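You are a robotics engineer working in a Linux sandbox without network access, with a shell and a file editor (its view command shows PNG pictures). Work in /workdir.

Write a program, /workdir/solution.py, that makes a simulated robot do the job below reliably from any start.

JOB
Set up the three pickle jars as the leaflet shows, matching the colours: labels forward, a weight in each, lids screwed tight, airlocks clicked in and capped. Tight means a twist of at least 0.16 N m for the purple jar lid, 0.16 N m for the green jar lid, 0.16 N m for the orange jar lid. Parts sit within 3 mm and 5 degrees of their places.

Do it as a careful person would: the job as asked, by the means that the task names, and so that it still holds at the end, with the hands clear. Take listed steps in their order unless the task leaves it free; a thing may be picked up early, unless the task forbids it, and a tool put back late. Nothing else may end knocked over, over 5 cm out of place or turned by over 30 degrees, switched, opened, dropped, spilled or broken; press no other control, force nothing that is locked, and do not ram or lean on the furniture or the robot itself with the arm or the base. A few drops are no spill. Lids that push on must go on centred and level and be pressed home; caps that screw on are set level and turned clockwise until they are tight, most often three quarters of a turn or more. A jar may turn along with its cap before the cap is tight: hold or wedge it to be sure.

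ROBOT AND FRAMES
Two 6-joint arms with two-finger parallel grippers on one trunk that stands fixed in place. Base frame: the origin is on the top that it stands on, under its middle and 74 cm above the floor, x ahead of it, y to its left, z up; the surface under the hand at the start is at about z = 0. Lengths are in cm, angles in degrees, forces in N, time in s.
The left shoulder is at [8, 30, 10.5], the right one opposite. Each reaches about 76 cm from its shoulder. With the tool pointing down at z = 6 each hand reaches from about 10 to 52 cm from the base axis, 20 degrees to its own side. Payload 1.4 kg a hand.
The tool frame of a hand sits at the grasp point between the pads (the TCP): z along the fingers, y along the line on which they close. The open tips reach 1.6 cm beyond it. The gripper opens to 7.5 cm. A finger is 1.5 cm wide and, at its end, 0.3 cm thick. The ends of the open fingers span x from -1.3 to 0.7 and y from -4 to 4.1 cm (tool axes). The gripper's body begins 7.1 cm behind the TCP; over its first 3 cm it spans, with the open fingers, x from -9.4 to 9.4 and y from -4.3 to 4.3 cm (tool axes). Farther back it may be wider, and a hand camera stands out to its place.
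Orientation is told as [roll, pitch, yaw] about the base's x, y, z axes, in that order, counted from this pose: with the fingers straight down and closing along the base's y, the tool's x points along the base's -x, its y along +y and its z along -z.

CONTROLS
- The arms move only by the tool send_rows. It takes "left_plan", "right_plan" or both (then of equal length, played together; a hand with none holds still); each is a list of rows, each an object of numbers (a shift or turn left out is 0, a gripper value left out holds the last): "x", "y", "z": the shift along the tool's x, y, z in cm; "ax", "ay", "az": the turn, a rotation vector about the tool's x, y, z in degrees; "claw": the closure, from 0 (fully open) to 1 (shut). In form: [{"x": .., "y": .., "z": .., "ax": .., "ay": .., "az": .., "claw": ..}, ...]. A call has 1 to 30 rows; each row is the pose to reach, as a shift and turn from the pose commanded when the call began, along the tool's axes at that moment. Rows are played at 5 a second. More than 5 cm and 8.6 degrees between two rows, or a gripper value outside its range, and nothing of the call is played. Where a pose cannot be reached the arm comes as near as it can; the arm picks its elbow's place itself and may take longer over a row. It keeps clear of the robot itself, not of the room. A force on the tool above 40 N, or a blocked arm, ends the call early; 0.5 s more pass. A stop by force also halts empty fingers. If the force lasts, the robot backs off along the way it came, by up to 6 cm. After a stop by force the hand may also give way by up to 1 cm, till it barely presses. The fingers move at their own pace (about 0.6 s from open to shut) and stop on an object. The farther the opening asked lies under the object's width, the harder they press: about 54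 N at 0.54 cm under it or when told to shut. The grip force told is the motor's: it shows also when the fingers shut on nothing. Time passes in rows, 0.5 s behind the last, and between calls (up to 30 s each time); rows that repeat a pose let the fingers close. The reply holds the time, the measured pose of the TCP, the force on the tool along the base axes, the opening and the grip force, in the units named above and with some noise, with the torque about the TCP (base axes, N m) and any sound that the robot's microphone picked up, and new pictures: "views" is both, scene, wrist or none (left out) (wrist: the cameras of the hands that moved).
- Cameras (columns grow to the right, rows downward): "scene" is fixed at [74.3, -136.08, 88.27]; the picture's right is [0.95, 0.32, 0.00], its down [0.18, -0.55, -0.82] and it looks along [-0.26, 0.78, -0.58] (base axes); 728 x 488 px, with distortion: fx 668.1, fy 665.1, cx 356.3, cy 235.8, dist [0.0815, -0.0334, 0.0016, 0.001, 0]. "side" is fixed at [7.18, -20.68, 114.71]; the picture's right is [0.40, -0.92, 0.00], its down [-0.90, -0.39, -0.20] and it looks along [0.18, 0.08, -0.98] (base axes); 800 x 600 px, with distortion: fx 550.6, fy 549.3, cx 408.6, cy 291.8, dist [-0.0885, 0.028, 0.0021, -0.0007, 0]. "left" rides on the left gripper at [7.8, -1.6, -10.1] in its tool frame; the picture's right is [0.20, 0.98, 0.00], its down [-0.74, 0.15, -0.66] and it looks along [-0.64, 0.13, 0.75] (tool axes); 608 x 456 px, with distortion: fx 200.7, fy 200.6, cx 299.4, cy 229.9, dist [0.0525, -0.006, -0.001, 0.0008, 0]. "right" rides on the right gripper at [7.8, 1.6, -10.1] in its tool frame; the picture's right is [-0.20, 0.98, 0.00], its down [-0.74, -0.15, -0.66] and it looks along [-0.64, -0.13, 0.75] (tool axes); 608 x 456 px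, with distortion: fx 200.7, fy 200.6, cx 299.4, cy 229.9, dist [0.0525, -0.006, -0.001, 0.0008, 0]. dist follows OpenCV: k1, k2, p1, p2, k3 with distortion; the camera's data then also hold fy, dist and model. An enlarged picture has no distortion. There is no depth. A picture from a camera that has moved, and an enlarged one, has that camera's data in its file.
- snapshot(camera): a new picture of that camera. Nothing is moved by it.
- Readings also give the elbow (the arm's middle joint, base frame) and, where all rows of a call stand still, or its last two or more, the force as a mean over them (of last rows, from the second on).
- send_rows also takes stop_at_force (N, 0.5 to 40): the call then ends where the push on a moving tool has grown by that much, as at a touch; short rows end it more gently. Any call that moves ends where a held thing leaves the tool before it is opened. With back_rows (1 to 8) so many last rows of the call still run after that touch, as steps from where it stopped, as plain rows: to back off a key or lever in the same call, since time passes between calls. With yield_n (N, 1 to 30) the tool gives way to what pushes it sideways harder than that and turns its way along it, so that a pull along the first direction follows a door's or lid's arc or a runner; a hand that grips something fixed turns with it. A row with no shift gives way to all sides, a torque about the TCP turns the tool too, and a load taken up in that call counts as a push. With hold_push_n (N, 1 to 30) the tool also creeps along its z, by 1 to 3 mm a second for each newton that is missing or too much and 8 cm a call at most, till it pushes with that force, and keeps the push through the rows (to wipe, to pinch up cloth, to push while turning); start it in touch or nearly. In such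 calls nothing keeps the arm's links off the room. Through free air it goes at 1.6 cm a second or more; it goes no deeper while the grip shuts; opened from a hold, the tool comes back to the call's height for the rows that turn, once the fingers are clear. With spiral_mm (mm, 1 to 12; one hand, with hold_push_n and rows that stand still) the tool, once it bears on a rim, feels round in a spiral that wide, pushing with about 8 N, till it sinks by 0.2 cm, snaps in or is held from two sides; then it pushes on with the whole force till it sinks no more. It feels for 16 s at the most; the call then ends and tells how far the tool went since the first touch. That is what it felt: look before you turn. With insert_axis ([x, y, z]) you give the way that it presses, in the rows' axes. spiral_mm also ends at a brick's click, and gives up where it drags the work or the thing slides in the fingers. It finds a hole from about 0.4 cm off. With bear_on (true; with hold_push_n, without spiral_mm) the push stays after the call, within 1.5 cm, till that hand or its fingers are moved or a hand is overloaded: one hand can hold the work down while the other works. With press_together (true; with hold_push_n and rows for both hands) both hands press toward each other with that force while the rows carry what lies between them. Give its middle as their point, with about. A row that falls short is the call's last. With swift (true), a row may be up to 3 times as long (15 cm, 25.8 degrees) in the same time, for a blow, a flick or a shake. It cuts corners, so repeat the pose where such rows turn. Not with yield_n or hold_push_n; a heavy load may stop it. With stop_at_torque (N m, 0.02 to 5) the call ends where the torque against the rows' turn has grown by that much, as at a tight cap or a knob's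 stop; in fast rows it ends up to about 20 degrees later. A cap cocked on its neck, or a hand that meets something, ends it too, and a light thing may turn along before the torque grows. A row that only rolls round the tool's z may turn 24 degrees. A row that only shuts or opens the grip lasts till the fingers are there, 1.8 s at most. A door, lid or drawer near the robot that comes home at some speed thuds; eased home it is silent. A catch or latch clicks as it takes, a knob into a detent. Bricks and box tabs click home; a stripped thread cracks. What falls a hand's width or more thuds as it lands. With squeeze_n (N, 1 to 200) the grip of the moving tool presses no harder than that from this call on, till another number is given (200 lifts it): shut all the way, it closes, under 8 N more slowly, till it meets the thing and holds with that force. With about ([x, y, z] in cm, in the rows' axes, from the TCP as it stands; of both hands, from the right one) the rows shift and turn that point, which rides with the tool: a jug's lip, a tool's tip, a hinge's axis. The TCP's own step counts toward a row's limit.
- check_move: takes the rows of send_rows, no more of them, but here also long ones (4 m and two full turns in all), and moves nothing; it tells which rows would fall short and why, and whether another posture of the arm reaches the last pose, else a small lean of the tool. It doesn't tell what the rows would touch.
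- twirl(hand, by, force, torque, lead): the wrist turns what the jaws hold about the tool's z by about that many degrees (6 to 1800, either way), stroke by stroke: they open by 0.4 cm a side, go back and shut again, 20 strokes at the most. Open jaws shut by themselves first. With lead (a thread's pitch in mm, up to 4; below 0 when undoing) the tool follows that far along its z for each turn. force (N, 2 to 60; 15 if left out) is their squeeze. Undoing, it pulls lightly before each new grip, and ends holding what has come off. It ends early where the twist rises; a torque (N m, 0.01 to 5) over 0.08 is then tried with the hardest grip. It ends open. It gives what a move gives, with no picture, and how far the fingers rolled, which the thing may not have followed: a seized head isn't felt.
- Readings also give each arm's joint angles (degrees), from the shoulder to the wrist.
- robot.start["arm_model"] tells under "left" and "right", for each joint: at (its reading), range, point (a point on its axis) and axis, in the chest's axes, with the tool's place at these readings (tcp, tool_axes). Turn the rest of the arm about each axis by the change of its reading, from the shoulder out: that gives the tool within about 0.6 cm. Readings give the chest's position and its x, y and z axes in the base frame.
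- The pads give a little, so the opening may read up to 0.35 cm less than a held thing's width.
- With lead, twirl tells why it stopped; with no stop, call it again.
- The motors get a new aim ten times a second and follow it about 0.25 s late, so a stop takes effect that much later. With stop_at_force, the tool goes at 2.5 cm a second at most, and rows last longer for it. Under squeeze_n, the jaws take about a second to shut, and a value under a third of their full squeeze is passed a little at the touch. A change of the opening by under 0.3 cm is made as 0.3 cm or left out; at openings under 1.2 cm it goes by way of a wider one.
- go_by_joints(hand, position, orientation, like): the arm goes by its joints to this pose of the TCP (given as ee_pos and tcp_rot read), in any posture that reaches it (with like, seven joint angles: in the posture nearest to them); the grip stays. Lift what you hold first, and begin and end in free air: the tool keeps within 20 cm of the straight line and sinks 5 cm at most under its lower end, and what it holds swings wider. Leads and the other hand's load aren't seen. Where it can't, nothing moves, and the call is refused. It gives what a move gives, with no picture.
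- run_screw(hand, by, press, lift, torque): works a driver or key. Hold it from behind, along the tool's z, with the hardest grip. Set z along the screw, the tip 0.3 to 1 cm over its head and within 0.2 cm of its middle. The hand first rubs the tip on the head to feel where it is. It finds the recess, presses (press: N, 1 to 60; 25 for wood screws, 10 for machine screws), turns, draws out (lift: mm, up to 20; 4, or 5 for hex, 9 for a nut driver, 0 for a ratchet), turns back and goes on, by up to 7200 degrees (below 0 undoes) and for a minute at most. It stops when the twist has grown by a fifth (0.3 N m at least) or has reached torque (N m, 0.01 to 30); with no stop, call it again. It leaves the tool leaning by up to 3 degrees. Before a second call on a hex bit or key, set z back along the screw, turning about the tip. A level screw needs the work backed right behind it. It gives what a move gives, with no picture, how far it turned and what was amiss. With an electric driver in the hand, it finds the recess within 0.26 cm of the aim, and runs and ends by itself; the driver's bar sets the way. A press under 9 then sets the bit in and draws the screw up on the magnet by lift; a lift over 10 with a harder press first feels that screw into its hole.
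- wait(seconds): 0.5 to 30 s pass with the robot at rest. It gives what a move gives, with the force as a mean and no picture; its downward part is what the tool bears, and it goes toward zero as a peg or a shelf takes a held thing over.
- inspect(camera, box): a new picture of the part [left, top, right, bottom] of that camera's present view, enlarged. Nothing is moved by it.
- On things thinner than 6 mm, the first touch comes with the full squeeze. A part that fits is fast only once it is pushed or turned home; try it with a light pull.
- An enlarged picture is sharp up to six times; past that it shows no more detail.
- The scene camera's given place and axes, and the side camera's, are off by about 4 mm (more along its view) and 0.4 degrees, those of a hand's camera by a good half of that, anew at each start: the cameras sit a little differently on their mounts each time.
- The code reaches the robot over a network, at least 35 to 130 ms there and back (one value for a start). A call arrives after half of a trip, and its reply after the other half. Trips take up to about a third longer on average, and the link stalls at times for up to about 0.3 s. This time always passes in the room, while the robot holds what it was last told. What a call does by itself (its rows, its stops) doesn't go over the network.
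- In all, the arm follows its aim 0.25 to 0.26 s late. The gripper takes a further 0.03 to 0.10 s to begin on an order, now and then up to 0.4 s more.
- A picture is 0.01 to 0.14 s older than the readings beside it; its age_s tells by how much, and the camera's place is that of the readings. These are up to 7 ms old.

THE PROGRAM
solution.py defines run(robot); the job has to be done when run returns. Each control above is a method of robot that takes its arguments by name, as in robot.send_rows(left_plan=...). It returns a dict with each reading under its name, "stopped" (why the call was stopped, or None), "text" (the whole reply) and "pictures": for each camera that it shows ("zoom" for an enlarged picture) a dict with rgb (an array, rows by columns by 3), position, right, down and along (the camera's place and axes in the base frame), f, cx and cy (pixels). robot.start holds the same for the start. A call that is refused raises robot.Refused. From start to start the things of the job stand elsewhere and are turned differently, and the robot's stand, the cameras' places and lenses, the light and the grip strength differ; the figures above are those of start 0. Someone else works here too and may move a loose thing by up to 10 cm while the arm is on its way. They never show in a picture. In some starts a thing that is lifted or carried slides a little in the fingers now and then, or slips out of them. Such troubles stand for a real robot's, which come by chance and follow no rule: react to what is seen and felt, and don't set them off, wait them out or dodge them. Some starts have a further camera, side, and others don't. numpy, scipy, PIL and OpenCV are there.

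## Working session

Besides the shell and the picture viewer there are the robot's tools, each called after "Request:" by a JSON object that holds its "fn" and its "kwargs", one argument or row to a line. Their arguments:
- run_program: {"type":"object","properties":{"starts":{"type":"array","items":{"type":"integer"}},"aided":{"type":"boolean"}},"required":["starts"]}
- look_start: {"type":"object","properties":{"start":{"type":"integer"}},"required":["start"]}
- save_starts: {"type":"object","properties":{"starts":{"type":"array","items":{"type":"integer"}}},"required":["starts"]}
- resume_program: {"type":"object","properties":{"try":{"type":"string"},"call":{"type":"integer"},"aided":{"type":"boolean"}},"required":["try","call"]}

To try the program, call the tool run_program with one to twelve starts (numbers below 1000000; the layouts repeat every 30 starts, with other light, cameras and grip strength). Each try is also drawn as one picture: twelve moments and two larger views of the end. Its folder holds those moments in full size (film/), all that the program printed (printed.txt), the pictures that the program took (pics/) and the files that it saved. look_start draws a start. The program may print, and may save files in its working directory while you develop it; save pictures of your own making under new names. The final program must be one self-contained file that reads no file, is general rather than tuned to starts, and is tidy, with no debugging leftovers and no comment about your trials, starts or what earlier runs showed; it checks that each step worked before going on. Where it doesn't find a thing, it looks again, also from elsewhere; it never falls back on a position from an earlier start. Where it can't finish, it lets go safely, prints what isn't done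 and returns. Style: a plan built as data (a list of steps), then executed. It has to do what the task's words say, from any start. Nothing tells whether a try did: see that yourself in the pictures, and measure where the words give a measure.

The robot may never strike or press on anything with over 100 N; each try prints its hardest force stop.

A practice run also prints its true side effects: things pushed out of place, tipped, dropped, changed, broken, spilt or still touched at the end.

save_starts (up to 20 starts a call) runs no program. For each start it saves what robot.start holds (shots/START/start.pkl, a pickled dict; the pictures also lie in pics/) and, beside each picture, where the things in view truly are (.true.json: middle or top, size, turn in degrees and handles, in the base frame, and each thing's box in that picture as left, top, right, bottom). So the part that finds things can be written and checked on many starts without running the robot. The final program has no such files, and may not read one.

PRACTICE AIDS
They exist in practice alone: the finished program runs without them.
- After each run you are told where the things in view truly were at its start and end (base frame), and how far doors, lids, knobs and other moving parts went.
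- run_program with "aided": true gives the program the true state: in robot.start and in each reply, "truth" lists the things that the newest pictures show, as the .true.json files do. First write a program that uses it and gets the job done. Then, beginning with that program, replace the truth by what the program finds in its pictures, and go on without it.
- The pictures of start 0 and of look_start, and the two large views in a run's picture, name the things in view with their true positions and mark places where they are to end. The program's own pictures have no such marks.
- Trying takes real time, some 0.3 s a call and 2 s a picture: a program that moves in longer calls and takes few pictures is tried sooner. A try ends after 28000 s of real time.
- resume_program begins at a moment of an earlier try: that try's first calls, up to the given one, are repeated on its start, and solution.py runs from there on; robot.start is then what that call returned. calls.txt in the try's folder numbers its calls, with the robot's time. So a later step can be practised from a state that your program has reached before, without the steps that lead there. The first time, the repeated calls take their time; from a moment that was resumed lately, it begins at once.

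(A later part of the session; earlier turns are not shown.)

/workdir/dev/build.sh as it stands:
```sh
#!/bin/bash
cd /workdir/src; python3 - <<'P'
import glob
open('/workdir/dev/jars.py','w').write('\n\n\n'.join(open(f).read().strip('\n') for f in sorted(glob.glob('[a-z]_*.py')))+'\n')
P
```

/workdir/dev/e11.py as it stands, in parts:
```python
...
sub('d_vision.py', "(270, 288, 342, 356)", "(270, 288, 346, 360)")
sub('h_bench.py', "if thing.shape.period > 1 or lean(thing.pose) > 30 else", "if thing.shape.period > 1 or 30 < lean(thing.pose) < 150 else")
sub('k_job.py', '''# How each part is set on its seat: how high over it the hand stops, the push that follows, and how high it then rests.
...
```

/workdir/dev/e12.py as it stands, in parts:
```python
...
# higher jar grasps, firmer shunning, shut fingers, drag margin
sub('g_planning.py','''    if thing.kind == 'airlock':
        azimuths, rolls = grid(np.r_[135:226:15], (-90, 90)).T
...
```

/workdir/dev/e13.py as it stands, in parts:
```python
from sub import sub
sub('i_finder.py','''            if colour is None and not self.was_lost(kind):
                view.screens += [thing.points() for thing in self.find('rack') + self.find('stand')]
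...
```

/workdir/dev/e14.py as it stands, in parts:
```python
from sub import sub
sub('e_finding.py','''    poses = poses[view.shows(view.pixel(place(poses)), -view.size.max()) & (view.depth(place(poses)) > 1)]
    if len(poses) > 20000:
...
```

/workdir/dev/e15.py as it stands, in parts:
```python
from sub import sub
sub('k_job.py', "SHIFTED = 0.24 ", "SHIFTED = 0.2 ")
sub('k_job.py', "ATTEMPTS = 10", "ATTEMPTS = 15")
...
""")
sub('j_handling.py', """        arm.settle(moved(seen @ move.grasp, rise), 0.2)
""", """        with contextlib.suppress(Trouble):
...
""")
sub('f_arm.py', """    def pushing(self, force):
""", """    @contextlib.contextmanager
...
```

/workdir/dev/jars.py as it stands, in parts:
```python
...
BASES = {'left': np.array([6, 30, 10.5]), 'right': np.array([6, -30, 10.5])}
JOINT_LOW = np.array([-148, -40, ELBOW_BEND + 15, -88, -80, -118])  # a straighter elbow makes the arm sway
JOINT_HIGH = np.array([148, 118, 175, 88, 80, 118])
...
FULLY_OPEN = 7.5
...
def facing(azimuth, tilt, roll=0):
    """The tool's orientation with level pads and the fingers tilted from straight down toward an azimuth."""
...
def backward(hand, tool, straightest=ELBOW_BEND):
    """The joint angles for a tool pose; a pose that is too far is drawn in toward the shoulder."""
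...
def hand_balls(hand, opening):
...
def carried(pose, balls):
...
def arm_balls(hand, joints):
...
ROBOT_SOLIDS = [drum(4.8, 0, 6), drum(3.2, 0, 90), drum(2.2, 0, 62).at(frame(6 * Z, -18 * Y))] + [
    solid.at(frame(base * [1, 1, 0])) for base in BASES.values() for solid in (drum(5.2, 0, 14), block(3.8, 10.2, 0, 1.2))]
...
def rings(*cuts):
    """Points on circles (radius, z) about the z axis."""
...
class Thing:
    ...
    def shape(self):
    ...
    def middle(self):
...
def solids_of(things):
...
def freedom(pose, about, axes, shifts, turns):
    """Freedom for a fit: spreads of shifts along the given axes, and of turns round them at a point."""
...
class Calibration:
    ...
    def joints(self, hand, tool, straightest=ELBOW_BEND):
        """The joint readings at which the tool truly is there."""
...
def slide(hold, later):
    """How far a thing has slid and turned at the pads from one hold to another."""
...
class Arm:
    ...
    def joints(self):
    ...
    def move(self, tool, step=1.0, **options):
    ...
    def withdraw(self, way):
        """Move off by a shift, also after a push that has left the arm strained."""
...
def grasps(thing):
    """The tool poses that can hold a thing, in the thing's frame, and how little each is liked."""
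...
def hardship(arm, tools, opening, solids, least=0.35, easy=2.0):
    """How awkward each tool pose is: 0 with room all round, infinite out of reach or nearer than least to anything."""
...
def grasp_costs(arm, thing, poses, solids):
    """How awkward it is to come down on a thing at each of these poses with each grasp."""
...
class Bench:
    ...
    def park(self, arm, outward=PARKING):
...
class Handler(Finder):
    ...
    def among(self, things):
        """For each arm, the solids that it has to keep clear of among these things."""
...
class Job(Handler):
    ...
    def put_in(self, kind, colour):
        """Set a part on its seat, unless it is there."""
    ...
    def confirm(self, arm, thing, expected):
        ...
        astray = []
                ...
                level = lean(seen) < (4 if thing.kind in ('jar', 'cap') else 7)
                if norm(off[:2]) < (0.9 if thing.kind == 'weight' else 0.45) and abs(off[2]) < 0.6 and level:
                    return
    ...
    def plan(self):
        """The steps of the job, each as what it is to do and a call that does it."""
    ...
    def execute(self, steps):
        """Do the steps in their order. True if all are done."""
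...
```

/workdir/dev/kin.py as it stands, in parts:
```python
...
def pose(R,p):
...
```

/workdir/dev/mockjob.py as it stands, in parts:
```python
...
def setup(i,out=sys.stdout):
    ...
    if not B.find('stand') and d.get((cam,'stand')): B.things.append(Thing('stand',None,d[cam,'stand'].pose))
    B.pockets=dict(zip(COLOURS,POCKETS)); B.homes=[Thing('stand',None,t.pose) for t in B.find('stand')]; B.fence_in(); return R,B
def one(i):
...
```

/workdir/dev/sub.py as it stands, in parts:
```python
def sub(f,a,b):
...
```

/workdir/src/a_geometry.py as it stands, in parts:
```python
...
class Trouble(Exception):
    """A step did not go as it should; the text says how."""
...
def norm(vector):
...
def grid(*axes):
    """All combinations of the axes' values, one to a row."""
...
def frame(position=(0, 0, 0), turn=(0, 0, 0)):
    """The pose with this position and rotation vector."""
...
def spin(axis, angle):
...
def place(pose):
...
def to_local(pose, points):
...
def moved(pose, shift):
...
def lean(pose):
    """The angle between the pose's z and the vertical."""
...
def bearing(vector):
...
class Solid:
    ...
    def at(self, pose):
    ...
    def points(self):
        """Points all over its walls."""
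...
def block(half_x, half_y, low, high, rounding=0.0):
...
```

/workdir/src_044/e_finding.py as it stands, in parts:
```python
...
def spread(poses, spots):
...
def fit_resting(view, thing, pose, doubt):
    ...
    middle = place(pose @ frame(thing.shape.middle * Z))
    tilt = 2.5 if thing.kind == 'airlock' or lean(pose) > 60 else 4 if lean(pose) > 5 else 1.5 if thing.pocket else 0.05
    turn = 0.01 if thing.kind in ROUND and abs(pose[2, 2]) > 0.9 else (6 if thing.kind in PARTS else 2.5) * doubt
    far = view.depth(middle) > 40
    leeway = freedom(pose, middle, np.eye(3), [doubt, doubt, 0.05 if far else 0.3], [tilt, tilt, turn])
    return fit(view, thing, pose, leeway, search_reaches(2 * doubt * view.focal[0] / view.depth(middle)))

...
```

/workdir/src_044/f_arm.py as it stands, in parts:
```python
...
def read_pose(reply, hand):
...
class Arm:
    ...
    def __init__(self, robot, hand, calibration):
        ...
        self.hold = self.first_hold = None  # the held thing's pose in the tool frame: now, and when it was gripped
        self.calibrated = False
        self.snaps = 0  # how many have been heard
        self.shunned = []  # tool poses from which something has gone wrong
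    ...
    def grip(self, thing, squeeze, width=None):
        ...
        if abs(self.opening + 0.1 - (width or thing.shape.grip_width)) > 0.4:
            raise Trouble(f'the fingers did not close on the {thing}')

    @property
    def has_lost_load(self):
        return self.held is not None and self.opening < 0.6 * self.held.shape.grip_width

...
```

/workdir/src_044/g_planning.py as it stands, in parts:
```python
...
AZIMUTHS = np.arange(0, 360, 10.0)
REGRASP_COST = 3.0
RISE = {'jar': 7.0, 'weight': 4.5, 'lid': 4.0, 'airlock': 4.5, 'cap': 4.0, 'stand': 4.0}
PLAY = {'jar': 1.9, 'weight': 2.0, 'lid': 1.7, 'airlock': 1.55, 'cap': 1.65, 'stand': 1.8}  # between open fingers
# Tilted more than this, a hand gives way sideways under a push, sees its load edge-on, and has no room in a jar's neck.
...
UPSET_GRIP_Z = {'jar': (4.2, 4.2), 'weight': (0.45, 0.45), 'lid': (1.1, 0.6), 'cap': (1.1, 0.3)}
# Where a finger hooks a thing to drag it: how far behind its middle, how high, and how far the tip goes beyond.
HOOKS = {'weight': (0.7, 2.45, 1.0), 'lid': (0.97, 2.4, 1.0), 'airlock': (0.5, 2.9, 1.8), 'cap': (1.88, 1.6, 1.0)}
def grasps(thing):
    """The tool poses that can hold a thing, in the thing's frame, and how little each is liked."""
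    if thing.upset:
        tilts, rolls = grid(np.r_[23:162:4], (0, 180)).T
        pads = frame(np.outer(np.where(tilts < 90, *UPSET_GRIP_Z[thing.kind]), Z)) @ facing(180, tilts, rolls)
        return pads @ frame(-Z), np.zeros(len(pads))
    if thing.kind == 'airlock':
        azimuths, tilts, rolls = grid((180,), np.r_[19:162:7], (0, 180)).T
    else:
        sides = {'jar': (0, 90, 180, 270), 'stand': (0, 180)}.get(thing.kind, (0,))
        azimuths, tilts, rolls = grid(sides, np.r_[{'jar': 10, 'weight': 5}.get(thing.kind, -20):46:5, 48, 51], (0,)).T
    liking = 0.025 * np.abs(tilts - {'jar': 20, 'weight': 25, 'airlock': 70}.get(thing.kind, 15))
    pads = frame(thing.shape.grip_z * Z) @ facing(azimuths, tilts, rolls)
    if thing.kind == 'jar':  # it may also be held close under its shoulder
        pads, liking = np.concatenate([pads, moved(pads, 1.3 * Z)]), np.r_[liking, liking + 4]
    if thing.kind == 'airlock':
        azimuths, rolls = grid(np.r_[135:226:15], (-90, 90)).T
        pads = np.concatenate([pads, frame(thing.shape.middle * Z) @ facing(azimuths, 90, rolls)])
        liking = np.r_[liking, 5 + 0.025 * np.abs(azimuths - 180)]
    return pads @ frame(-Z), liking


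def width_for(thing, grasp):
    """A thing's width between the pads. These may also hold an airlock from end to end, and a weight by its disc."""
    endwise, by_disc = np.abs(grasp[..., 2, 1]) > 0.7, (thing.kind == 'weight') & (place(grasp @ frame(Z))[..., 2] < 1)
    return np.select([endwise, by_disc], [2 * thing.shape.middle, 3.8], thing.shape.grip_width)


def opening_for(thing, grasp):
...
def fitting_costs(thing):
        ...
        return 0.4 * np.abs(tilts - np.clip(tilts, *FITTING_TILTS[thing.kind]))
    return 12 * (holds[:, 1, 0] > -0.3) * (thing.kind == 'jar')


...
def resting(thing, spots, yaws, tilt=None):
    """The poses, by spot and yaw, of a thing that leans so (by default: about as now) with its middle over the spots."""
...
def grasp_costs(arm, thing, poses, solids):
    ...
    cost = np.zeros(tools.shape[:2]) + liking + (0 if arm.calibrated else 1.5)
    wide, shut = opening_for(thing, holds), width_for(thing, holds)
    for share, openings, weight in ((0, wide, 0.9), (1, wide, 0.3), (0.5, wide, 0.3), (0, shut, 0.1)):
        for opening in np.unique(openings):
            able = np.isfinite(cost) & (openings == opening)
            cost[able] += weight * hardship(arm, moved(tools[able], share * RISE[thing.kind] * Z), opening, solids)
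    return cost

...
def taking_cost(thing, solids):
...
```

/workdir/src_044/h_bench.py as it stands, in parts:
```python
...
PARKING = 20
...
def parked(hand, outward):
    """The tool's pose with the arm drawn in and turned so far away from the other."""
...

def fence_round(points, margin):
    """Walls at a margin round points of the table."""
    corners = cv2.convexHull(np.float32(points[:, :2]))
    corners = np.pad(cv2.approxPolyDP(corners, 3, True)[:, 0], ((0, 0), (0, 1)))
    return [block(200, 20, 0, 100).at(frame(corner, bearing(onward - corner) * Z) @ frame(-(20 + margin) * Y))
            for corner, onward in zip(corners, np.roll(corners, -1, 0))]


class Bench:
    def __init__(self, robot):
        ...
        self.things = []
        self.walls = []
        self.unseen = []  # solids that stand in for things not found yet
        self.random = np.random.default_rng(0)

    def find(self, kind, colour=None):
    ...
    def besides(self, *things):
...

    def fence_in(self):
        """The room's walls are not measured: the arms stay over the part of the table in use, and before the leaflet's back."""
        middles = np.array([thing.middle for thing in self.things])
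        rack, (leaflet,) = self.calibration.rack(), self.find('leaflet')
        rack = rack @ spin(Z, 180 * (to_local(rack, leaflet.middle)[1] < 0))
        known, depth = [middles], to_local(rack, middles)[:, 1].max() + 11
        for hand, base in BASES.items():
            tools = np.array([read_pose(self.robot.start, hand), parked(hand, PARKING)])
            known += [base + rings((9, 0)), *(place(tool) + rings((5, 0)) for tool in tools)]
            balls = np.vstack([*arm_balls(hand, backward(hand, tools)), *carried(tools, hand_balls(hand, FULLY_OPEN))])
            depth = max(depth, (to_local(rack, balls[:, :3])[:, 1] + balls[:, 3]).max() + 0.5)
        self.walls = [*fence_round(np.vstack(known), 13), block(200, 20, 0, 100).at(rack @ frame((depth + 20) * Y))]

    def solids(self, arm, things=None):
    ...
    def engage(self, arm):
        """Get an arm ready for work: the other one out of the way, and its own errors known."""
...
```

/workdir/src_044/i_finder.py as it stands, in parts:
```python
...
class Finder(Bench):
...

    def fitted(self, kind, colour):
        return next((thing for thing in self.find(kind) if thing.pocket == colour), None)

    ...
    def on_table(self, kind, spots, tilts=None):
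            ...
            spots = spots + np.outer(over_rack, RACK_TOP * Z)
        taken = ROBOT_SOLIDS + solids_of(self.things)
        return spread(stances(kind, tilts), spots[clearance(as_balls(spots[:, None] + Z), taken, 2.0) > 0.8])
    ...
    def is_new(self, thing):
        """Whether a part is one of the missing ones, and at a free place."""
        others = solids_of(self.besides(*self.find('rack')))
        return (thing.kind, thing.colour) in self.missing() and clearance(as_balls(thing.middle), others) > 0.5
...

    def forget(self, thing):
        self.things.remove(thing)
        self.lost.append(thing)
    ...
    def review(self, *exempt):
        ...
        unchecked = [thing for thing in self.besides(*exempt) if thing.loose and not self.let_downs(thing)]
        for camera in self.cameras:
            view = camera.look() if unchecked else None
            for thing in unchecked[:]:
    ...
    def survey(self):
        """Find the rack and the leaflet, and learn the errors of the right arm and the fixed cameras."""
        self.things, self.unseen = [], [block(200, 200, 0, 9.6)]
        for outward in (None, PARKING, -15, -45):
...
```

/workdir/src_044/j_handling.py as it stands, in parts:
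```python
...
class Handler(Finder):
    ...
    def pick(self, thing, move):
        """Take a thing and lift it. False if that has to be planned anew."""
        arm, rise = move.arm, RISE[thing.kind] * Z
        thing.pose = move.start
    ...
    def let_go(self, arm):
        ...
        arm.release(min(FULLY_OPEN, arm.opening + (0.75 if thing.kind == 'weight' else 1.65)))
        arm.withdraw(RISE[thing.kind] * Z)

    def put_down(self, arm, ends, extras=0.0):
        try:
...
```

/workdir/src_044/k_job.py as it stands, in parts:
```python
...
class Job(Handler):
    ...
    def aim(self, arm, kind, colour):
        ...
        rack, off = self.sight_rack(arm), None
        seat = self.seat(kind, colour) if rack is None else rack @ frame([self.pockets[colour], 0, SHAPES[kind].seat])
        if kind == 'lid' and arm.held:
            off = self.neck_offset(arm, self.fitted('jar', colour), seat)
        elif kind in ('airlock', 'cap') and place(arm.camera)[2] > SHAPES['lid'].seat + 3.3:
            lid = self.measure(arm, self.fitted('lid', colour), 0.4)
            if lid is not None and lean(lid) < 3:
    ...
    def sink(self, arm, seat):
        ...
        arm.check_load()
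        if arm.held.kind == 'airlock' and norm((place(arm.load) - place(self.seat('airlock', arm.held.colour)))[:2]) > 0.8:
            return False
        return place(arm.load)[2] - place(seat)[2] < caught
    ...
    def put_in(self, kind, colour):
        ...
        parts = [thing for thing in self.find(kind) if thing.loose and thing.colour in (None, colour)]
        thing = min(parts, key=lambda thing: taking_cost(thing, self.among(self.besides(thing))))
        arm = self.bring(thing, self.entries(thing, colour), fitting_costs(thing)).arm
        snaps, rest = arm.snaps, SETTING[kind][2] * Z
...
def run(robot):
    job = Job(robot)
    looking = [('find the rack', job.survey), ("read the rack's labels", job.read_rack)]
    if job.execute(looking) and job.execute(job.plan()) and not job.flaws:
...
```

```bash
cd /workdir/dev; cat > e16.py <<'E'
from sub import sub
# 1: put_in
sub('k_job.py', '''        thing = min(parts, key=lambda thing: taking_cost(thing, self.among(self.besides(thing))))
        arm = self.bring''', '''        in_the_way = [thing for thing in parts if self.is_over(thing.middle, colour, 3)]
        thing = min(in_the_way or parts, key=lambda thing: taking_cost(thing, self.among(self.besides(thing))))
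        arm = self.bring''')
sub('k_job.py', '''            seat = self.seat(kind, colour)
            if norm((place(arm.load) - place(seat))[:2]) > 4:
                raise
            arm.held = None  # it may have fallen onto its seat
''', '''            if kind == 'jar' or not self.is_over(place(arm.load), colour, 4):
                raise
            seat, arm.held = self.seat(kind, colour), None  # it may have fallen onto its seat
''')
sub('k_job.py', '''        if arm.held.kind == 'airlock' and norm((place(arm.load) - place(self.seat('airlock', arm.held.colour)))[:2]) > 0.8:
''', '''        if arm.held.kind == 'airlock' and not self.is_over(place(arm.load), arm.held.colour, 0.8):
''')
sub('i_finder.py', '''    def fitted(self, kind, colour):
''', '''    def is_over(self, point, colour, reach):
        """Whether a point lies within this reach of a pocket's axis."""
        return norm((point - place(self.seat('jar', colour)))[:2]) < reach

    def fitted(self, kind, colour):
''')
# 2: weights in jars
sub('e_finding.py', '''    tilt = 2.5 if thing.kind == 'airlock' or lean(pose) > 60 else 4 if lean(pose) > 5 else 1.5 if thing.pocket else 0.05
''', '''    tilt = 2.5 if thing.kind == 'airlock' or lean(pose) > 60 else 4 if lean(pose) > 5 else 1.5 if thing.pocket else 0.05
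    height = 0.05 if view.depth(middle) > 40 else 0.3
    if thing.kind == 'weight' and thing.pocket and lean(pose) < 5:  # else it would be drawn to the rims of the glass
        tilt, height = 0.5, 0.1
''')
sub('e_finding.py', '''    far = view.depth(middle) > 40
    leeway = freedom(pose, middle, np.eye(3), [doubt, doubt, 0.05 if far else 0.3], [tilt, tilt, turn])
''', '''    leeway = freedom(pose, middle, np.eye(3), [doubt, doubt, height], [tilt, tilt, turn])
''')
# 3: fence
sub('h_bench.py', '''def fence_round(points, margin):
    """Walls at a margin round points of the table."""
    corners = cv2.convexHull(np.float32(points[:, :2]))
    corners = np.pad(cv2.approxPolyDP(corners, 3, True)[:, 0], ((0, 0), (0, 1)))
    return [block(200, 20, 0, 100).at(frame(corner, bearing(onward - corner) * Z) @ frame(-(20 + margin) * Y))
            for corner, onward in zip(corners, np.roll(corners, -1, 0))]
''', '''def wall(pose, distance):
    """A wall that fills the room from a distance along a pose's y on."""
    return block(200, 100, 0, 100).at(pose @ frame((distance + 100) * Y))


def fence_round(points, margin):
    """Walls at a margin round points of the table."""
    corners = cv2.convexHull(np.float32(points[:, :2]))
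    corners = np.pad(cv2.approxPolyDP(corners, 3, True)[:, 0], ((0, 0), (0, 1)))
    return [wall(frame(corner, bearing(corner - onward) * Z), margin) for corner, onward in zip(corners, np.roll(corners, -1, 0))]
''')
sub('h_bench.py', '''        self.walls = []
        self.unseen''', '''        self.walls = []
        self.bounds = []  # those of the walls that stay, wherever things are seen later on
        self.unseen''')
sub('h_bench.py', '''    def fence_in(self):
        """The room's walls are not measured: the arms stay over the part of the table in use, and before the leaflet's back."""
        middles = np.array([thing.middle for thing in self.things])
        rack, (leaflet,) = self.calibration.rack(), self.find('leaflet')
        rack = rack @ spin(Z, 180 * (to_local(rack, leaflet.middle)[1] < 0))
        known, depth = [middles], to_local(rack, middles)[:, 1].max() + 11
        for hand, base in BASES.items():
            tools = np.array([read_pose(self.robot.start, hand), parked(hand, PARKING)])
            known += [base + rings((9, 0)), *(place(tool) + rings((5, 0)) for tool in tools)]
            balls = np.vstack([*arm_balls(hand, backward(hand, tools)), *carried(tools, hand_balls(hand, FULLY_OPEN))])
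            depth = max(depth, (to_local(rack, balls[:, :3])[:, 1] + balls[:, 3]).max() + 0.5)
        self.walls = [*fence_round(np.vstack(known), 13), block(200, 20, 0, 100).at(rack @ frame((depth + 20) * Y))]
''', '''    def fence_in(self):
        """The room's walls are not measured: the arms stay over the part of the table in use, and before the leaflet's back."""
        rack, (leaflet,) = self.calibration.rack(), self.find('leaflet')
        rack = rack @ spin(Z, 180 * (to_local(rack, leaflet.middle)[1] < 0))
        known, depth = [thing.middle for thing in self.things], to_local(rack, leaflet.middle)[1] + 11
        for hand, base in BASES.items():
            tools = np.array([read_pose(self.robot.start, hand), parked(hand, PARKING)])
            known += [base + rings((9, 0)), *(place(tool) + rings((5, 0)) for tool in tools)]
            balls = np.vstack([*arm_balls(hand, backward(hand, tools)), *carried(tools, hand_balls(hand, FULLY_OPEN))])
            depth = max(depth, (to_local(rack, balls[:, :3])[:, 1] + balls[:, 3]).max() + 0.5)
        self.bounds = self.bounds or [wall(rack, depth)]
        self.walls = self.bounds + fence_round(np.vstack(known), 13)
''')
sub('i_finder.py', "taken = ROBOT_SOLIDS + solids_of(self.things)", "taken = ROBOT_SOLIDS + self.bounds + solids_of(self.things)")
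sub('i_finder.py', "others = solids_of(self.besides(*self.find('rack')))", "others = self.bounds + solids_of(self.besides(*self.find('rack')))")
sub('i_finder.py', '''    def forget(self, thing):
''', '''    def find_parts(self):
        """Find all parts, and settle the bounds of the work round them."""
        self.search()
        self.bounds = self.walls

    def forget(self, thing):
''')
sub('i_finder.py', "self.things, self.unseen = [], [block(200, 200, 0, 9.6)]", "self.things, self.bounds, self.unseen = [], [], [block(200, 200, 0, 9.6)]")
sub('i_finder.py', '''        for camera in self.cameras:
            self.align(camera)''', '''        for camera in self.cameras:
            self.align(camera)''')
sub('k_job.py', '''("read the rack's labels", job.read_rack)]''', '''('find the parts', job.find_parts), ("read the rack's labels", job.read_rack)]''')
# 4, 5, 6: more grasps
sub('g_planning.py', '''    if thing.upset:
        tilts, rolls = grid(np.r_[23:162:4], (0, 180)).T
        pads = frame(np.outer(np.where(tilts < 90, *UPSET_GRIP_Z[thing.kind]), Z)) @ facing(180, tilts, rolls)
        return pads @ frame(-Z), np.zeros(len(pads))
    if thing.kind == 'airlock':
        azimuths, tilts, rolls = grid((180,), np.r_[19:162:7], (0, 180)).T
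    else:
        sides = {'jar': (0, 90, 180, 270), 'stand': (0, 180)}.get(thing.kind, (0,))
        azimuths, tilts, rolls = grid(sides, np.r_[{'jar': 10, 'weight': 5}.get(thing.kind, -20):46:5, 48, 51], (0,)).T
    liking = 0.025 * np.abs(tilts - {'jar': 20, 'weight': 25, 'airlock': 70}.get(thing.kind, 15))
    pads = frame(thing.shape.grip_z * Z) @ facing(azimuths, tilts, rolls)
    if thing.kind == 'jar':  # it may also be held close under its shoulder
        pads, liking = np.concatenate([pads, moved(pads, 1.3 * Z)]), np.r_[liking, liking + 4]
    if thing.kind == 'airlock':
        azimuths, rolls = grid(np.r_[135:226:15], (-90, 90)).T
''', '''    if thing.upset:
        tilts, rolls = grid(np.r_[23:162:4], (0, 180)).T
        pads = frame(np.outer(np.where(tilts < 90, *UPSET_GRIP_Z[thing.kind]), Z)) @ facing(180, tilts, rolls)
        liking = np.zeros(len(pads))
    else:
        if thing.kind == 'airlock':
            azimuths, tilts, rolls = grid((180,), np.r_[19:162:7], (0, 180)).T
        else:
            sides = {'jar': (0, 90, 180, 270), 'stand': (0, 180)}.get(thing.kind, (0,))
            azimuths, tilts, rolls = grid(sides, np.r_[5 if thing.kind == 'weight' else -20:46:5, 48, 51], (0,)).T
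        liking = 0.025 * np.abs(tilts - {'jar': 20, 'weight': 25, 'airlock': 70}.get(thing.kind, 15))
        liking += 8 * (tilts < 10) * (thing.kind == 'jar')
        shifts = np.array([0 * Z, *GRIP_SHIFTS.get(thing.kind, ())])
        pads = spread(frame(thing.shape.grip_z * Z) @ facing(azimuths, tilts, rolls), shifts)
        liking = np.add.outer(3.5 * np.sqrt(norm(shifts)), liking).ravel()
    if thing.kind == 'airlock' or thing.kind == 'cap' and thing.upset:
        azimuths, rolls = grid(np.r_[135:226:15], (-90, 90)).T
''')
sub('g_planning.py', '''# Where a finger hooks''', '''# If need be, a jar is taken higher up, close under its shoulder, and the stand nearer to an end.
GRIP_SHIFTS = {'jar': [1.3 * Z], 'stand': np.outer((-6, -3, 3, 6), X)}
# Where a finger hooks''')
sub('g_planning.py', "These may also hold an airlock from end to end, and a weight by its disc.", "These may also hold it from end to end, and a weight by its disc.")
sub('f_arm.py', '''        self.calibrated = False
''', '''        self.narrowest = 0.0  # the least opening at which the fingers may still hold what they gripped
        self.calibrated = False
''')
sub('f_arm.py', '''            raise Trouble(f'the fingers did not close on the {thing}')
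''', '''            raise Trouble(f'the fingers did not close on the {thing}')
        self.narrowest = 0.6 * min(self.opening, thing.shape.grip_width)
''')
sub('f_arm.py', "self.opening < 0.6 * self.held.shape.grip_width", "self.opening < self.narrowest")
E
python e16.py && bash build.sh && cat > t137.py <<'E'
from mockjob import *
R,B=setup(17)
B.bounds=B.walls
B.engage(B.arms['right'])
al,=B.find('airlock','orange'); st,=B.find('stand')
print('stand',st.middle,bearing(st.pose[:3,0]),'airlock',al.middle,bearing(al.pose[:3,2]))
al.pose=resting(al,np.array([[69.1,-29.3]]),[-128])[0,0]
st.pose=frame([65.8,-33.9,0],[0,0,bearing(st.pose[:3,0])])
print('airlock',al.middle,bearing(al.pose[:3,2]))
t=time.time()
print(B.attempt(B.lay_out),time.time()-t)
print(B.attempt(B.put_stand_back),time.time()-t)
E
OMP_NUM_THREADS=1 python t137.py
```

```text
stand [ 65.8 -33.9   0.9] -45.00000000000001 airlock [ 71.5 -31.4   1.5] 144.0
airlock [ 69.1  -29.3    1.48] 52.00000000000001
lay_out  calls 9 cpu 1
   clear for orange airlock ['stand']
   pick stand right cost 18.7 final [ 65.8 -33.9   0.9] -> [ 32. -40.   0.] tilts [40. 40.]
   drag orange airlock right cost 6.1 [ 69.1  -29.3    1.48] [-3.09 -1.16 -0.  ]
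   pick orange airlock right cost 7.0 final [ 66.01 -30.46   1.48] -> [  5.1  -13.68   1.48] tilts [48.28 48.  ]
   drag green airlock right cost 7.9 [ 68.7 -21.9   1.5] [-1.58 -0.64 -0.  ]
   pick green airlock right cost 14.6 final [ 67.12 -22.54   1.5 ] -> [ 52.   -47.35   1.48] tilts [42. 30.]
   drag weight right cost 2.8 [ 69.8 -51.3   1. ] [-3.13  1.05 -0.  ]
   pick weight right cost 1.8 final [ 66.67 -50.25   1.  ] -> [12. 12.  0.] tilts [48. 48.]
None 28.632686853408813
put_stand_back  calls 75 cpu 29
   pick stand right cost 4.9 final [ 32.  -40.    0.9] -> [ 65.8 -33.9   0. ] tilts [45. 45.]
None 29.104511737823486
```

```bash
cd /workdir/dev; cat > t122.py <<'E'
from mockjob import *
import jars
R,B=setup(2)
B.bounds=B.walls
B.engage(B.arms['right'])
jar,=B.find('jar','purple'); print(jar.middle,bearing(jar.pose[:3,0]))
for t in B.things: print(t, t.middle.round(1))
holds,lik=grasps(jar)
for pos in ([16,-27.3],[18,-27.3],[20,-27.3],[14,-22],[14,-38]):
  for yaw in (0,20,45,70):
    jar.pose=frame([*pos,0],[0,0,yaw])
    solids=B.among(B.besides(jar))
    out=[]
    for arm in solids:
        c=grasp_costs(arm,jar,jar.pose[None],solids[arm])[0]
        c0=hardship(arm,jar.pose@holds,7.5,solids[arm])
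        c1=hardship(arm,jar.pose@holds,7.5,[])
        out.append((arm.hand,round(c.min(),1),np.isfinite(c).sum(),np.isfinite(c0).sum(),np.isfinite(c1).sum()))
    print(pos,yaw,out)
E
OMP_NUM_THREADS=1 python t122.py; cat ../runs/044_start122/printed.txt | head -20
```

```text
[ 24.2 -30.7   4. ] -175.0
purple jar [ 24.2 -30.7   4. ]
weight [ 33.3 -28.2   1. ]
cap [ 58.6 -25.3   0.8]
green jar [ 20.8 -18.2   4. ]
weight [ 82.  -29.7   1. ]
cap [ 71.9 -35.7   0.8]
orange jar [ 33.7 -39.7   4. ]
weight [ 53.6 -53.4   1. ]
cap [ 43.9 -38.8   0.8]
purple lid [  5.8 -12.8   1.2]
purple airlock [ 54.2 -38.1   1.5]
green lid [13.5 12.1  1.2]
green airlock [59.3 -9.8  1.5]
orange lid [41.2 -4.1  1.2]
orange airlock [ 65.7 -49.4   1.5]
stand [ 65.8 -41.    0.9]
rack [ 40.3 -23.1   1.2]
leaflet [69.5 -0.9 13.1]
[16, -27.3] 0 [('left', np.float64(inf), np.int64(0), np.int64(0), np.int64(10)), ('right', np.float64(inf), np.int64(0), np.int64(1), np.int64(1))]
[16, -27.3] 20 [('left', np.float64(inf), np.int64(0), np.int64(0), np.int64(10)), ('right', np.float64(inf), np.int64(0), np.int64(0), np.int64(0))]
[16, -27.3] 45 [('left', np.float64(inf), np.int64(0), np.int64(0), np.int64(13)), ('right', np.float64(inf), np.int64(0), np.int64(2), np.int64(2))]
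[16, -27.3] 70 [('left', np.float64(inf), np.int64(0), np.int64(0), np.int64(10)), ('right', np.float64(11.1), np.int64(1), np.int64(13), np.int64(18))]
[18, -27.3] 0 [('left', np.float64(inf), np.int64(0), np.int64(0), np.int64(10)), ('right', np.float64(inf), np.int64(0), np.int64(12), np.int64(17))]
[18, -27.3] 20 [('left', np.float64(inf), np.int64(0), np.int64(0), np.int64(10)), ('right', np.float64(inf), np.int64(0), np.int64(12), np.int64(18))]
[18, -27.3] 45 [('left', np.float64(inf), np.int64(0), np.int64(0), np.int64(10)), ('right', np.float64(10.3), np.int64(2), np.int64(13), np.int64(15))]
[18, -27.3] 70 [('left', np.float64(inf), np.int64(0), np.int64(0), np.int64(9)), ('right', np.float64(2.0), np.int64(7), np.int64(26), np.int64(27))]
[20, -27.3] 0 [('left', np.float64(inf), np.int64(0), np.int64(0), np.int64(10)), ('right', np.float64(1.7), np.int64(9), np.int64(52), np.int64(53))]
[20, -27.3] 20 [('left', np.float64(inf), np.int64(0), np.int64(0), np.int64(10)), ('right', np.float64(1.7), np.int64(5), np.int64(38), np.int64(48))]
[20, -27.3] 45 [('left', np.float64(inf), np.int64(0), np.int64(0), np.int64(8)), ('right', np.float64(1.3), np.int64(13), np.int64(21), np.int64(32))]
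[20, -27.3] 70 [('left', np.float64(inf), np.int64(0), np.int64(0), np.int64(9)), ('right', np.float64(1.3), np.int64(18), np.int64(30), np.int64(35))]
[14, -22] 0 [('left', np.float64(inf), np.int64(0), np.int64(0), np.int64(16)), ('right', np.float64(inf), np.int64(0), np.int64(1), np.int64(24))]
[14, -22] 20 [('left', np.float64(inf), np.int64(0), np.int64(0), np.int64(16)), ('right', np.float64(11.3), np.int64(1), np.int64(7), np.int64(17))]
[14, -22] 45 [('left', np.float64(9.0), np.int64(2), np.int64(5), np.int64(27)), ('right', np.float64(inf), np.int64(0), np.int64(0), np.int64(0))]
[14, -22] 70 [('left', np.float64(inf), np.int64(0), np.int64(0), np.int64(31)), ('right', np.float64(inf), np.int64(0), np.int64(0), np.int64(5))]
[14, -38] 0 [('left', np.float64(inf), np.int64(0), np.int64(0), np.int64(0)), ('right', np.float64(9.9), np.int64(4), np.int64(20), np.int64(24))]
[14, -38] 20 [('left', np.float64(inf), np.int64(0), np.int64(0), np.int64(0)), ('right', np.float64(10.4), np.int64(2), np.int64(15), np.int64(17))]
[14, -38] 45 [('left', np.float64(inf), np.int64(0), np.int64(0), np.int64(0)), ('right', np.float64(inf), np.int64(0), np.int64(0), np.int64(0))]
[14, -38] 70 [('left', np.float64(inf), np.int64(0), np.int64(0), np.int64(0)), ('right', np.float64(inf), np.int64(0), np.int64(0), np.int64(5))]
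Trying anew, because the purple jar is no longer where it was.
Trying anew, because the purple jar is out of reach.
Trying anew, because the purple jar is out of reach.
Trying anew, because the purple jar is out of reach.
Trying anew, because the purple jar is out of reach.
Trying anew, because the purple jar is out of reach.
Trying anew, because the purple jar is no longer where it was.
Trying anew, because the purple jar is out of reach.
Trying anew, because the purple jar is out of reach.
Trying anew, because the purple jar is out of reach.
Trying anew, because the purple jar is out of reach.
Trying anew, because not found: purple jar.
Trying anew, because the purple jar is out of reach.
Trying anew, because not found: purple jar.
Stopped, because the purple jar is out of reach. Not done:
- stand the purple jar in its pocket, label forward
- put a weight in the orange jar
- put a weight in the green jar
- put a weight in the purple jar
- screw the orange lid on
```

```bash
cd /workdir/dev; cat > t122b.py <<'E'
from mockjob import *
R,B=setup(2)
B.bounds=B.walls
B.engage(B.arms['right'])
jar,=B.find('jar','purple'); arm=B.arms['right']
jar.pose=frame([16,-27.3,0]); solids=B.among(B.besides(jar))[arm]
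head=bearing(jar.middle-BASES['right'])
for z in (4.8,6.1,8.5,11.5,15.5):
    print('z',z)
    for tilt in (-20,-10,0,10,20,30,40):
        az=np.arange(-180,180,15)
        tools=frame(place(jar.pose)+z*Z)@facing(head+az,tilt)@frame(-Z)
        c=hardship(arm,tools,7.0,solids)
        j=arm.calibration.joints('right',tools); bad=(np.minimum(j-JOINT_LOW,JOINT_HIGH-j)<5)
        print('%4d'%tilt,' '.join(('%3.0f'%v if np.isfinite(v) else ' q%d'%(b.argmax()+1) if b.any() else '  x') for v,b in zip(c,bad)))
E
OMP_NUM_THREADS=1 python t122b.py
```

```text
z 4.8
 -20  q2  q2  q2  q2  q2   x   x   x   1   0   0   x   x   x   x   x   x   x   x   x  q2  q2  q2  q2
 -10  q2  q2  q2  q2  q2  q2   x   x   x   0   1   x   x   x   x   x   x   x   x  q2  q2  q2  q2  q2
   0  q2  q2  q2  q2  q2  q2  q2   x   x   3   1   x   x   x   x   x   x   x  q2  q2  q2  q2  q2  q2
  10  q2  q2  q2  q2  q2  q2  q2  q2  q2  q2  q2  q2  q2  q2  q2  q2  q2  q2  q2  q2  q2  q2  q2  q2
  20  q4  q4  q4  q4  q6  q6  q2  q2  q2  q2  q2  q2  q2  q2  q2  q2  q2  q2  q2  q6  q6  q4  q4  q4
  30  q4  q4  q4  q4  q4  q4  q6  q2  q2  q2  q2  q2  q2  q2  q2  q2  q2  q2  q6  q4  q4  q4  q4  q4
  40  q4  q4  q4  q4  q4  q4  q4  q4  q2  q2  q2  q2  q2  q2  q2  q2  q2  q4  q4  q4  q4  q4  q4  q4
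z 6.1
 -20  q2  q2  q2  q2  q2   x   x   x   2   0   0   3   x   x   x   x   x   x   x   x  q2  q2  q2  q2
 -10  q2  q2  q2  q2  q2  q2   x   x   x   1   0   x   x   x   x   x   x   x   x  q2  q2  q2  q2  q2
   0  q2  q2  q2  q2  q2  q2  q2   x   x   3   1   x   x   x   x   3   x   x  q2  q2  q2  q2  q2  q2
  10  q2  q2  q2  q2  q2  q2  q2  q2  q2  q2  q2  q2  q2  q2  q2  q2  q2  q2  q2  q2  q2  q2  q2  q2
  20  q4  q4  q4  q4  q4  q4  q2  q2  q2  q2  q2  q2  q2  q2  q2  q2  q2  q2  q2  q4  q4  q4  q4  q4
  30  q4  q4  q4  q4  q4  q4  q4  q2  q2  q2  q2  q2  q2  q2  q2  q2  q2  q2  q4  q4  q4  q4  q4  q4
  40  q4  q4  q4  q4  q4  q4  q4  q4  q2  q2  q2  q2  q2  q2  q2  q2  q2  q4  q4  q4  q4  q4  q4  q4
z 8.5
 -20  q2  q2  q2  q2  q2   x   x   x   3   1   1   2   x   x   x   3   3   x   x   x  q2  q2  q2  q2
 -10  q2  q2  q2  q2  q2  q2   x   x   3   1   1   3   x   x   x   2   3   x   x  q2  q2  q2  q2  q2
   0  q2  q2  q2  q2  q2  q2  q2   x   x   2   0   x   x   x   x   2   x   x  q2  q2  q2  q2  q2  q2
  10  q2  q2  q2  q2  q2  q2  q2  q2  q2  q2  q2  q2  q2  q2  q2  q2  q2  q2  q2  q2  q2  q2  q2  q2
  20  q4  q4  q4  q4  q4  q4  q2  q2  q2  q2  q2  q2  q2  q2  q2  q2  q2  q2  q2  q4  q4  q4  q4  q4
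  30  q4  q4  q4  q4  q4  q4  q4  q2  q2  q2  q2  q2  q2  q2  q2  q2  q2  q2  q4  q4  q4  q4  q4  q4
  40  q4  q4  q4  q4  q4  q4  q4  q4  q2  q2  q2  q2  q2  q2  q2  q2  q2  q4  q4  q4  q4  q4  q4  q4
z 11.5
 -20  q2  q2  q2  q2  q2  q4  q4  q4  q4  q4  q4  q4  q4  q4  q4  q4  q4  q4  q4  q4  q2  q2  q2  q2
 -10  q2  q2  q2  q2  q2  q2  q4  q4  q4  q4  q4  q4  q4  q4  q4  q4  q4  q4  q4  q2  q2  q2  q2  q2
   0  q2  q2  q2  q2  q2  q2  q2  q4  q4  q4   1   2   x   x   3  q4  q4  q4  q2  q2  q2  q2  q2  q2
  10  q2  q2  q2  q2  q2  q2  q2  q2  q2  q2  q2  q2  q2  q2  q2  q2  q2  q2  q2  q2  q2  q2  q2  q2
  20  q4  q4  q4  q4  q4  q4  q2  q2  q2  q2  q2  q2  q2  q2  q2  q2  q2  q2  q2  q4  q4  q4  q4  q4
  30  q4  q4  q4  q4  q4  q4  q4  q2  q2  q2  q2  q2  q2  q2  q2  q2  q2  q2  q4  q4  q4  q4  q4  q4
  40  q4  q4  q4  q4  q4  q4  q4  q4  q2  q2  q2  q2  q2  q2  q2  q2  q2  q4  q4  q4  q4  q4  q4  q4
z 15.5
 -20  q2  q2  q2  q2  q4  q4  q4  q4  q4  q4  q4  q4  q4  q4  q4  q4  q4  q4  q4  q4  q4  q2  q2  q2
 -10  q2  q2  q2  q2  q2  q4  q4  q4  q4  q4  q4  q4  q4  q4  q4  q4  q4  q4  q4  q4  q2  q2  q2  q2
   0  q2  q2  q2  q2  q2  q2  q4  q4  q4  q4  q4  q4  q4  q4  q4  q4  q4  q4  q4  q2  q2  q2  q2  q2
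  10  q2  q2  q2  q2  q2  q2  q2  q2  q2  q2  q2  q2  q2  q2  q2  q2  q2  q2  q2  q2  q2  q2  q2  q2
  20  q4  q4  q4  q4  q4  q4  q4  q2  q2  q2  q2  q2  q2  q2  q2  q2  q2  q2  q4  q4  q4  q4  q4  q4
  30  q4  q4  q4  q4  q4  q4  q4  q4  q2  q2  q2  q2  q2  q2  q2  q2  q2  q4  q4  q4  q4  q4  q4  q4
  40  q4  q4  q4  q4  q4  q4  q4  q4  q4  q2  q2  q2  q2  q2  q2  q2  q4  q4  q4  q4  q4  q4  q4  q4
```

```bash
cd /workdir/dev; cat > e17.py <<'E'
from sub import sub
sub('g_planning.py', '''    if thing.kind == 'airlock' or thing.kind == 'cap' and thing.upset:
''', '''    if thing.kind == 'jar' and not thing.upset:  # by its round neck, if no pair of faces will do
        necks = frame(NECK_Z * Z) @ facing(*grid(np.r_[0:360:12], (-8, 0, 8)).T)
        pads, liking = np.concatenate([pads, necks]), np.r_[liking, np.full(len(necks), 14)]
    if thing.kind == 'airlock' or thing.kind == 'cap' and thing.upset:
''')
sub('g_planning.py', '''REGRASP_COST = 3.0
''', '''REGRASP_COST = 3.0
NECK_Z = 8.5
''')
sub('g_planning.py', '''def width_for(thing, grasp):
    """A thing's width between the pads. These may also hold it from end to end, and a weight by its disc."""
    endwise, by_disc = np.abs(grasp[..., 2, 1]) > 0.7, (thing.kind == 'weight') & (place(grasp @ frame(Z))[..., 2] < 1)
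    return np.select([endwise, by_disc], [2 * thing.shape.middle, 3.8], thing.shape.grip_width)
''', '''def pad_z(grasp):
    return place(grasp @ frame(Z))[..., 2]


def width_for(thing, grasp):
    """A thing's width between the pads. These may also hold it from end to end, a weight by its disc, a jar by its neck."""
    endwise = np.abs(grasp[..., 2, 1]) > 0.7
    by_disc, by_neck = (thing.kind == 'weight') & (pad_z(grasp) < 1), (thing.kind == 'jar') & (pad_z(grasp) > 7.5)
    return np.select([endwise, by_disc, by_neck], [2 * thing.shape.middle, 3.8, 5.0], thing.shape.grip_width)


def rise_for(thing, grasp):
    """The shift that takes the fingers from a grasp to well over the thing."""
    spared = np.maximum(pad_z(grasp) - thing.shape.grip_z, 0) * (thing.kind == 'jar')
    return np.multiply.outer(RISE[thing.kind] - spared, Z)
''')
sub('g_planning.py', '''    return 12 * (holds[:, 1, 0] > -0.3) * (thing.kind == 'jar')
''', '''    return (12 * (holds[:, 1, 0] > -0.3) + 30 * (pad_z(holds) > 7.5)) * (thing.kind == 'jar')
''')
sub('g_planning.py', '''            cost[able] += weight * hardship(arm, moved(tools[able], share * RISE[thing.kind] * Z), opening, solids)
''', '''            cost[able] += weight * hardship(arm, moved(tools[able], share * rises[able]), opening, solids)
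''')
sub('g_planning.py', '''    wide, shut = opening_for(thing, holds), width_for(thing, holds)
''', '''    wide, shut = opening_for(thing, holds), width_for(thing, holds)
    rises = np.broadcast_to(rise_for(thing, holds), place(tools).shape)
''')
sub('j_handling.py', "arm, rise = move.arm, RISE[thing.kind] * Z", "arm, rise = move.arm, rise_for(thing, move.grasp)")
sub('j_handling.py', '''        arm.withdraw(RISE[thing.kind] * Z)

    def put_down''', '''        arm.withdraw(rise_for(thing, np.linalg.inv(arm.hold)))

    def put_down''')
E
python e17.py && bash build.sh && cat > t122c.py <<'E'
from mockjob import *
def one(a):
    pos,yaw=a
    out=io.StringIO()
    R,B=setup(2,out)
    B.bounds=B.walls
    B.engage(B.arms['right']); B.park(B.arms['right'])
    jar,=B.find('jar','purple')
    jar.pose=frame([*pos,0],[0,0,yaw])
    t=time.process_time()
    with contextlib.redirect_stdout(out):
        try: B.put_in('jar','purple'); r='ok'
        except Trouble as e: r=str(e)
    print(pos,yaw,r,'%.0f s'%(time.process_time()-t),'\n'+out.getvalue(),flush=True)
import io
from multiprocessing import Pool
with Pool(2) as p: p.map(one,[([16,-27.3],0),([16,-27.3],20),([16,-27.3],45),([18,-27.3],0),([14,-22],70),([14,-38],45),([15,-30],10),([14.5,-28],60)],1)
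E
OMP_NUM_THREADS=1 python t122c.py
```

```text
[16, -27.3] 20 the purple jar is out of reach 2 s 

[16, -27.3] 0 the purple jar is out of reach 2 s 

[16, -27.3] 45 the purple jar is out of reach 2 s 

[18, -27.3] 0 ok 25 s 
   pick purple jar right cost 34.7 via [ 18.  -27.3   4. ] -> [20. -4.  0.] tilts [5. 5.]
   pick purple jar right cost 2.7 final [20. -4.  4.] -> [ 33.3  -16.03   3.  ] tilts [20. 20.]

[14, -22] 70 ok 26 s 
   pick purple jar right cost 35.3 via [ 14. -22.   4.] -> [20. -4.  0.] tilts [0. 0.]
   pick purple jar right cost 2.9 final [20. -4.  4.] -> [ 33.3  -16.03   3.  ] tilts [20. 20.]

[15, -30] 10 the purple jar is out of reach 2 s 

[14.5, -28] 60 the purple jar is out of reach 2 s 

[14, -38] 45 ok 26 s 
   pick purple jar right cost 35.3 via [ 14. -38.   4.] -> [16. -4.  0.] tilts [0. 0.]
   pick purple jar right cost 3.0 final [16. -4.  4.] -> [ 33.3  -16.03   3.  ] tilts [20. 20.]
```

```bash
cd /workdir/dev; python - <<'E'
from sub import sub
sub('g_planning.py', "spared = np.maximum(pad_z(grasp) - thing.shape.grip_z, 0) * (thing.kind == 'jar')", "spared = 1.3 * np.maximum(pad_z(grasp) - thing.shape.grip_z, 0) * (thing.kind == 'jar')")
sub('g_planning.py', "(-8, 0, 8)", "(-5, 0, 5)")
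sub('g_planning.py', "from a grasp to well over the thing", "from a grasp to over the thing")
E
bash build.sh; OMP_NUM_THREADS=1 python t122c.py
```

```text
[16, -27.3] 0 ok 27 s 
   pick purple jar right cost 35.1 via [ 16.  -27.3   4. ] -> [20. -4.  0.] tilts [0. 0.]
   pick purple jar right cost 2.7 final [20. -4.  4.] -> [ 33.3  -16.03   3.  ] tilts [20. 20.]

[16, -27.3] 20 ok 27 s 
   pick purple jar right cost 35.3 via [ 16.  -27.3   4. ] -> [16. -4.  0.] tilts [0. 0.]
   pick purple jar right cost 2.9 final [16. -4.  4.] -> [ 33.3  -16.03   3.  ] tilts [20. 20.]

[16, -27.3] 45 ok 28 s 
   pick purple jar right cost 35.5 via [ 16.  -27.3   4. ] -> [16. -4.  0.] tilts [0. 0.]
   pick purple jar right cost 3.1 final [16. -4.  4.] -> [ 33.3  -16.03   3.  ] tilts [20. 20.]

[18, -27.3] 0 ok 28 s 
   pick purple jar right cost 34.6 via [ 18.  -27.3   4. ] -> [12. -4.  0.] tilts [0. 0.]
   pick purple jar right cost 2.8 final [12. -4.  4.] -> [ 33.3  -16.03   3.  ] tilts [20. 20.]

[14, -22] 70 ok 28 s 
   pick purple jar right cost 35.1 via [ 14. -22.   4.] -> [20. -4.  0.] tilts [0. 0.]
   pick purple jar right cost 2.9 final [20. -4.  4.] -> [ 33.3  -16.03   3.  ] tilts [20. 20.]

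[14, -38] 45 ok 28 s 
   pick purple jar right cost 35.2 via [ 14. -38.   4.] -> [16. -4.  0.] tilts [0. 0.]
   pick purple jar right cost 3.0 final [16. -4.  4.] -> [ 33.3  -16.03   3.  ] tilts [20. 20.]

[15, -30] 10 ok 27 s 
   pick purple jar right cost 37.3 via [ 15. -30.   4.] -> [16. -4.  0.] tilts [0. 0.]
   pick purple jar right cost 2.9 final [16. -4.  4.] -> [ 33.3  -16.03   3.  ] tilts [20. 20.]

[14.5, -28] 60 ok 27 s 
   pick purple jar right cost 38.3 via [ 14.5 -28.    4. ] -> [16. -4.  0.] tilts [0. 0.]
   pick purple jar right cost 3.1 final [16. -4.  4.] -> [ 33.3  -16.03   3.  ] tilts [20. 20.]
```

```bash
cd /workdir/dev; python - <<'E'
from sub import sub
sub('k_job.py', "(0.9 if thing.kind == 'weight' else 0.45)", "(1.3 if thing.kind == 'weight' else 0.45)")
E
bash build.sh; cd ..
cp dev/jars.py solution.py; cat >> solution.py <<'E'


class Logged(Job):
    def pick(self, thing, move):
        print('pick', thing, move.arm.hand, round(move.cost, 1), thing.middle.round(1), 'pad z', pad_z(move.grasp).round(1), '->', place(move.end).round(1))
        done = super().pick(thing, move)
        print('   ', done, move.arm.opening, slide(move.arm.first_hold, move.arm.hold) if done else '')
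        return done


def run(robot):
    job = Logged(robot)
    looking = [('find the rack', job.survey), ('find the parts', job.find_parts), ("read the rack's labels", job.read_rack)]
    print(job.execute(looking) and job.execute(job.plan()[:5]))
E
cd dev; sed -i 's/B.fence_in(); return R,B/B.fence_in(); B.bounds=B.walls; return R,B/' mockjob.py; (OMP_NUM_THREADS=1 nice python mockjob.py > /tmp/mockall.txt 2>&1 &)
```

```text
(no output)
```

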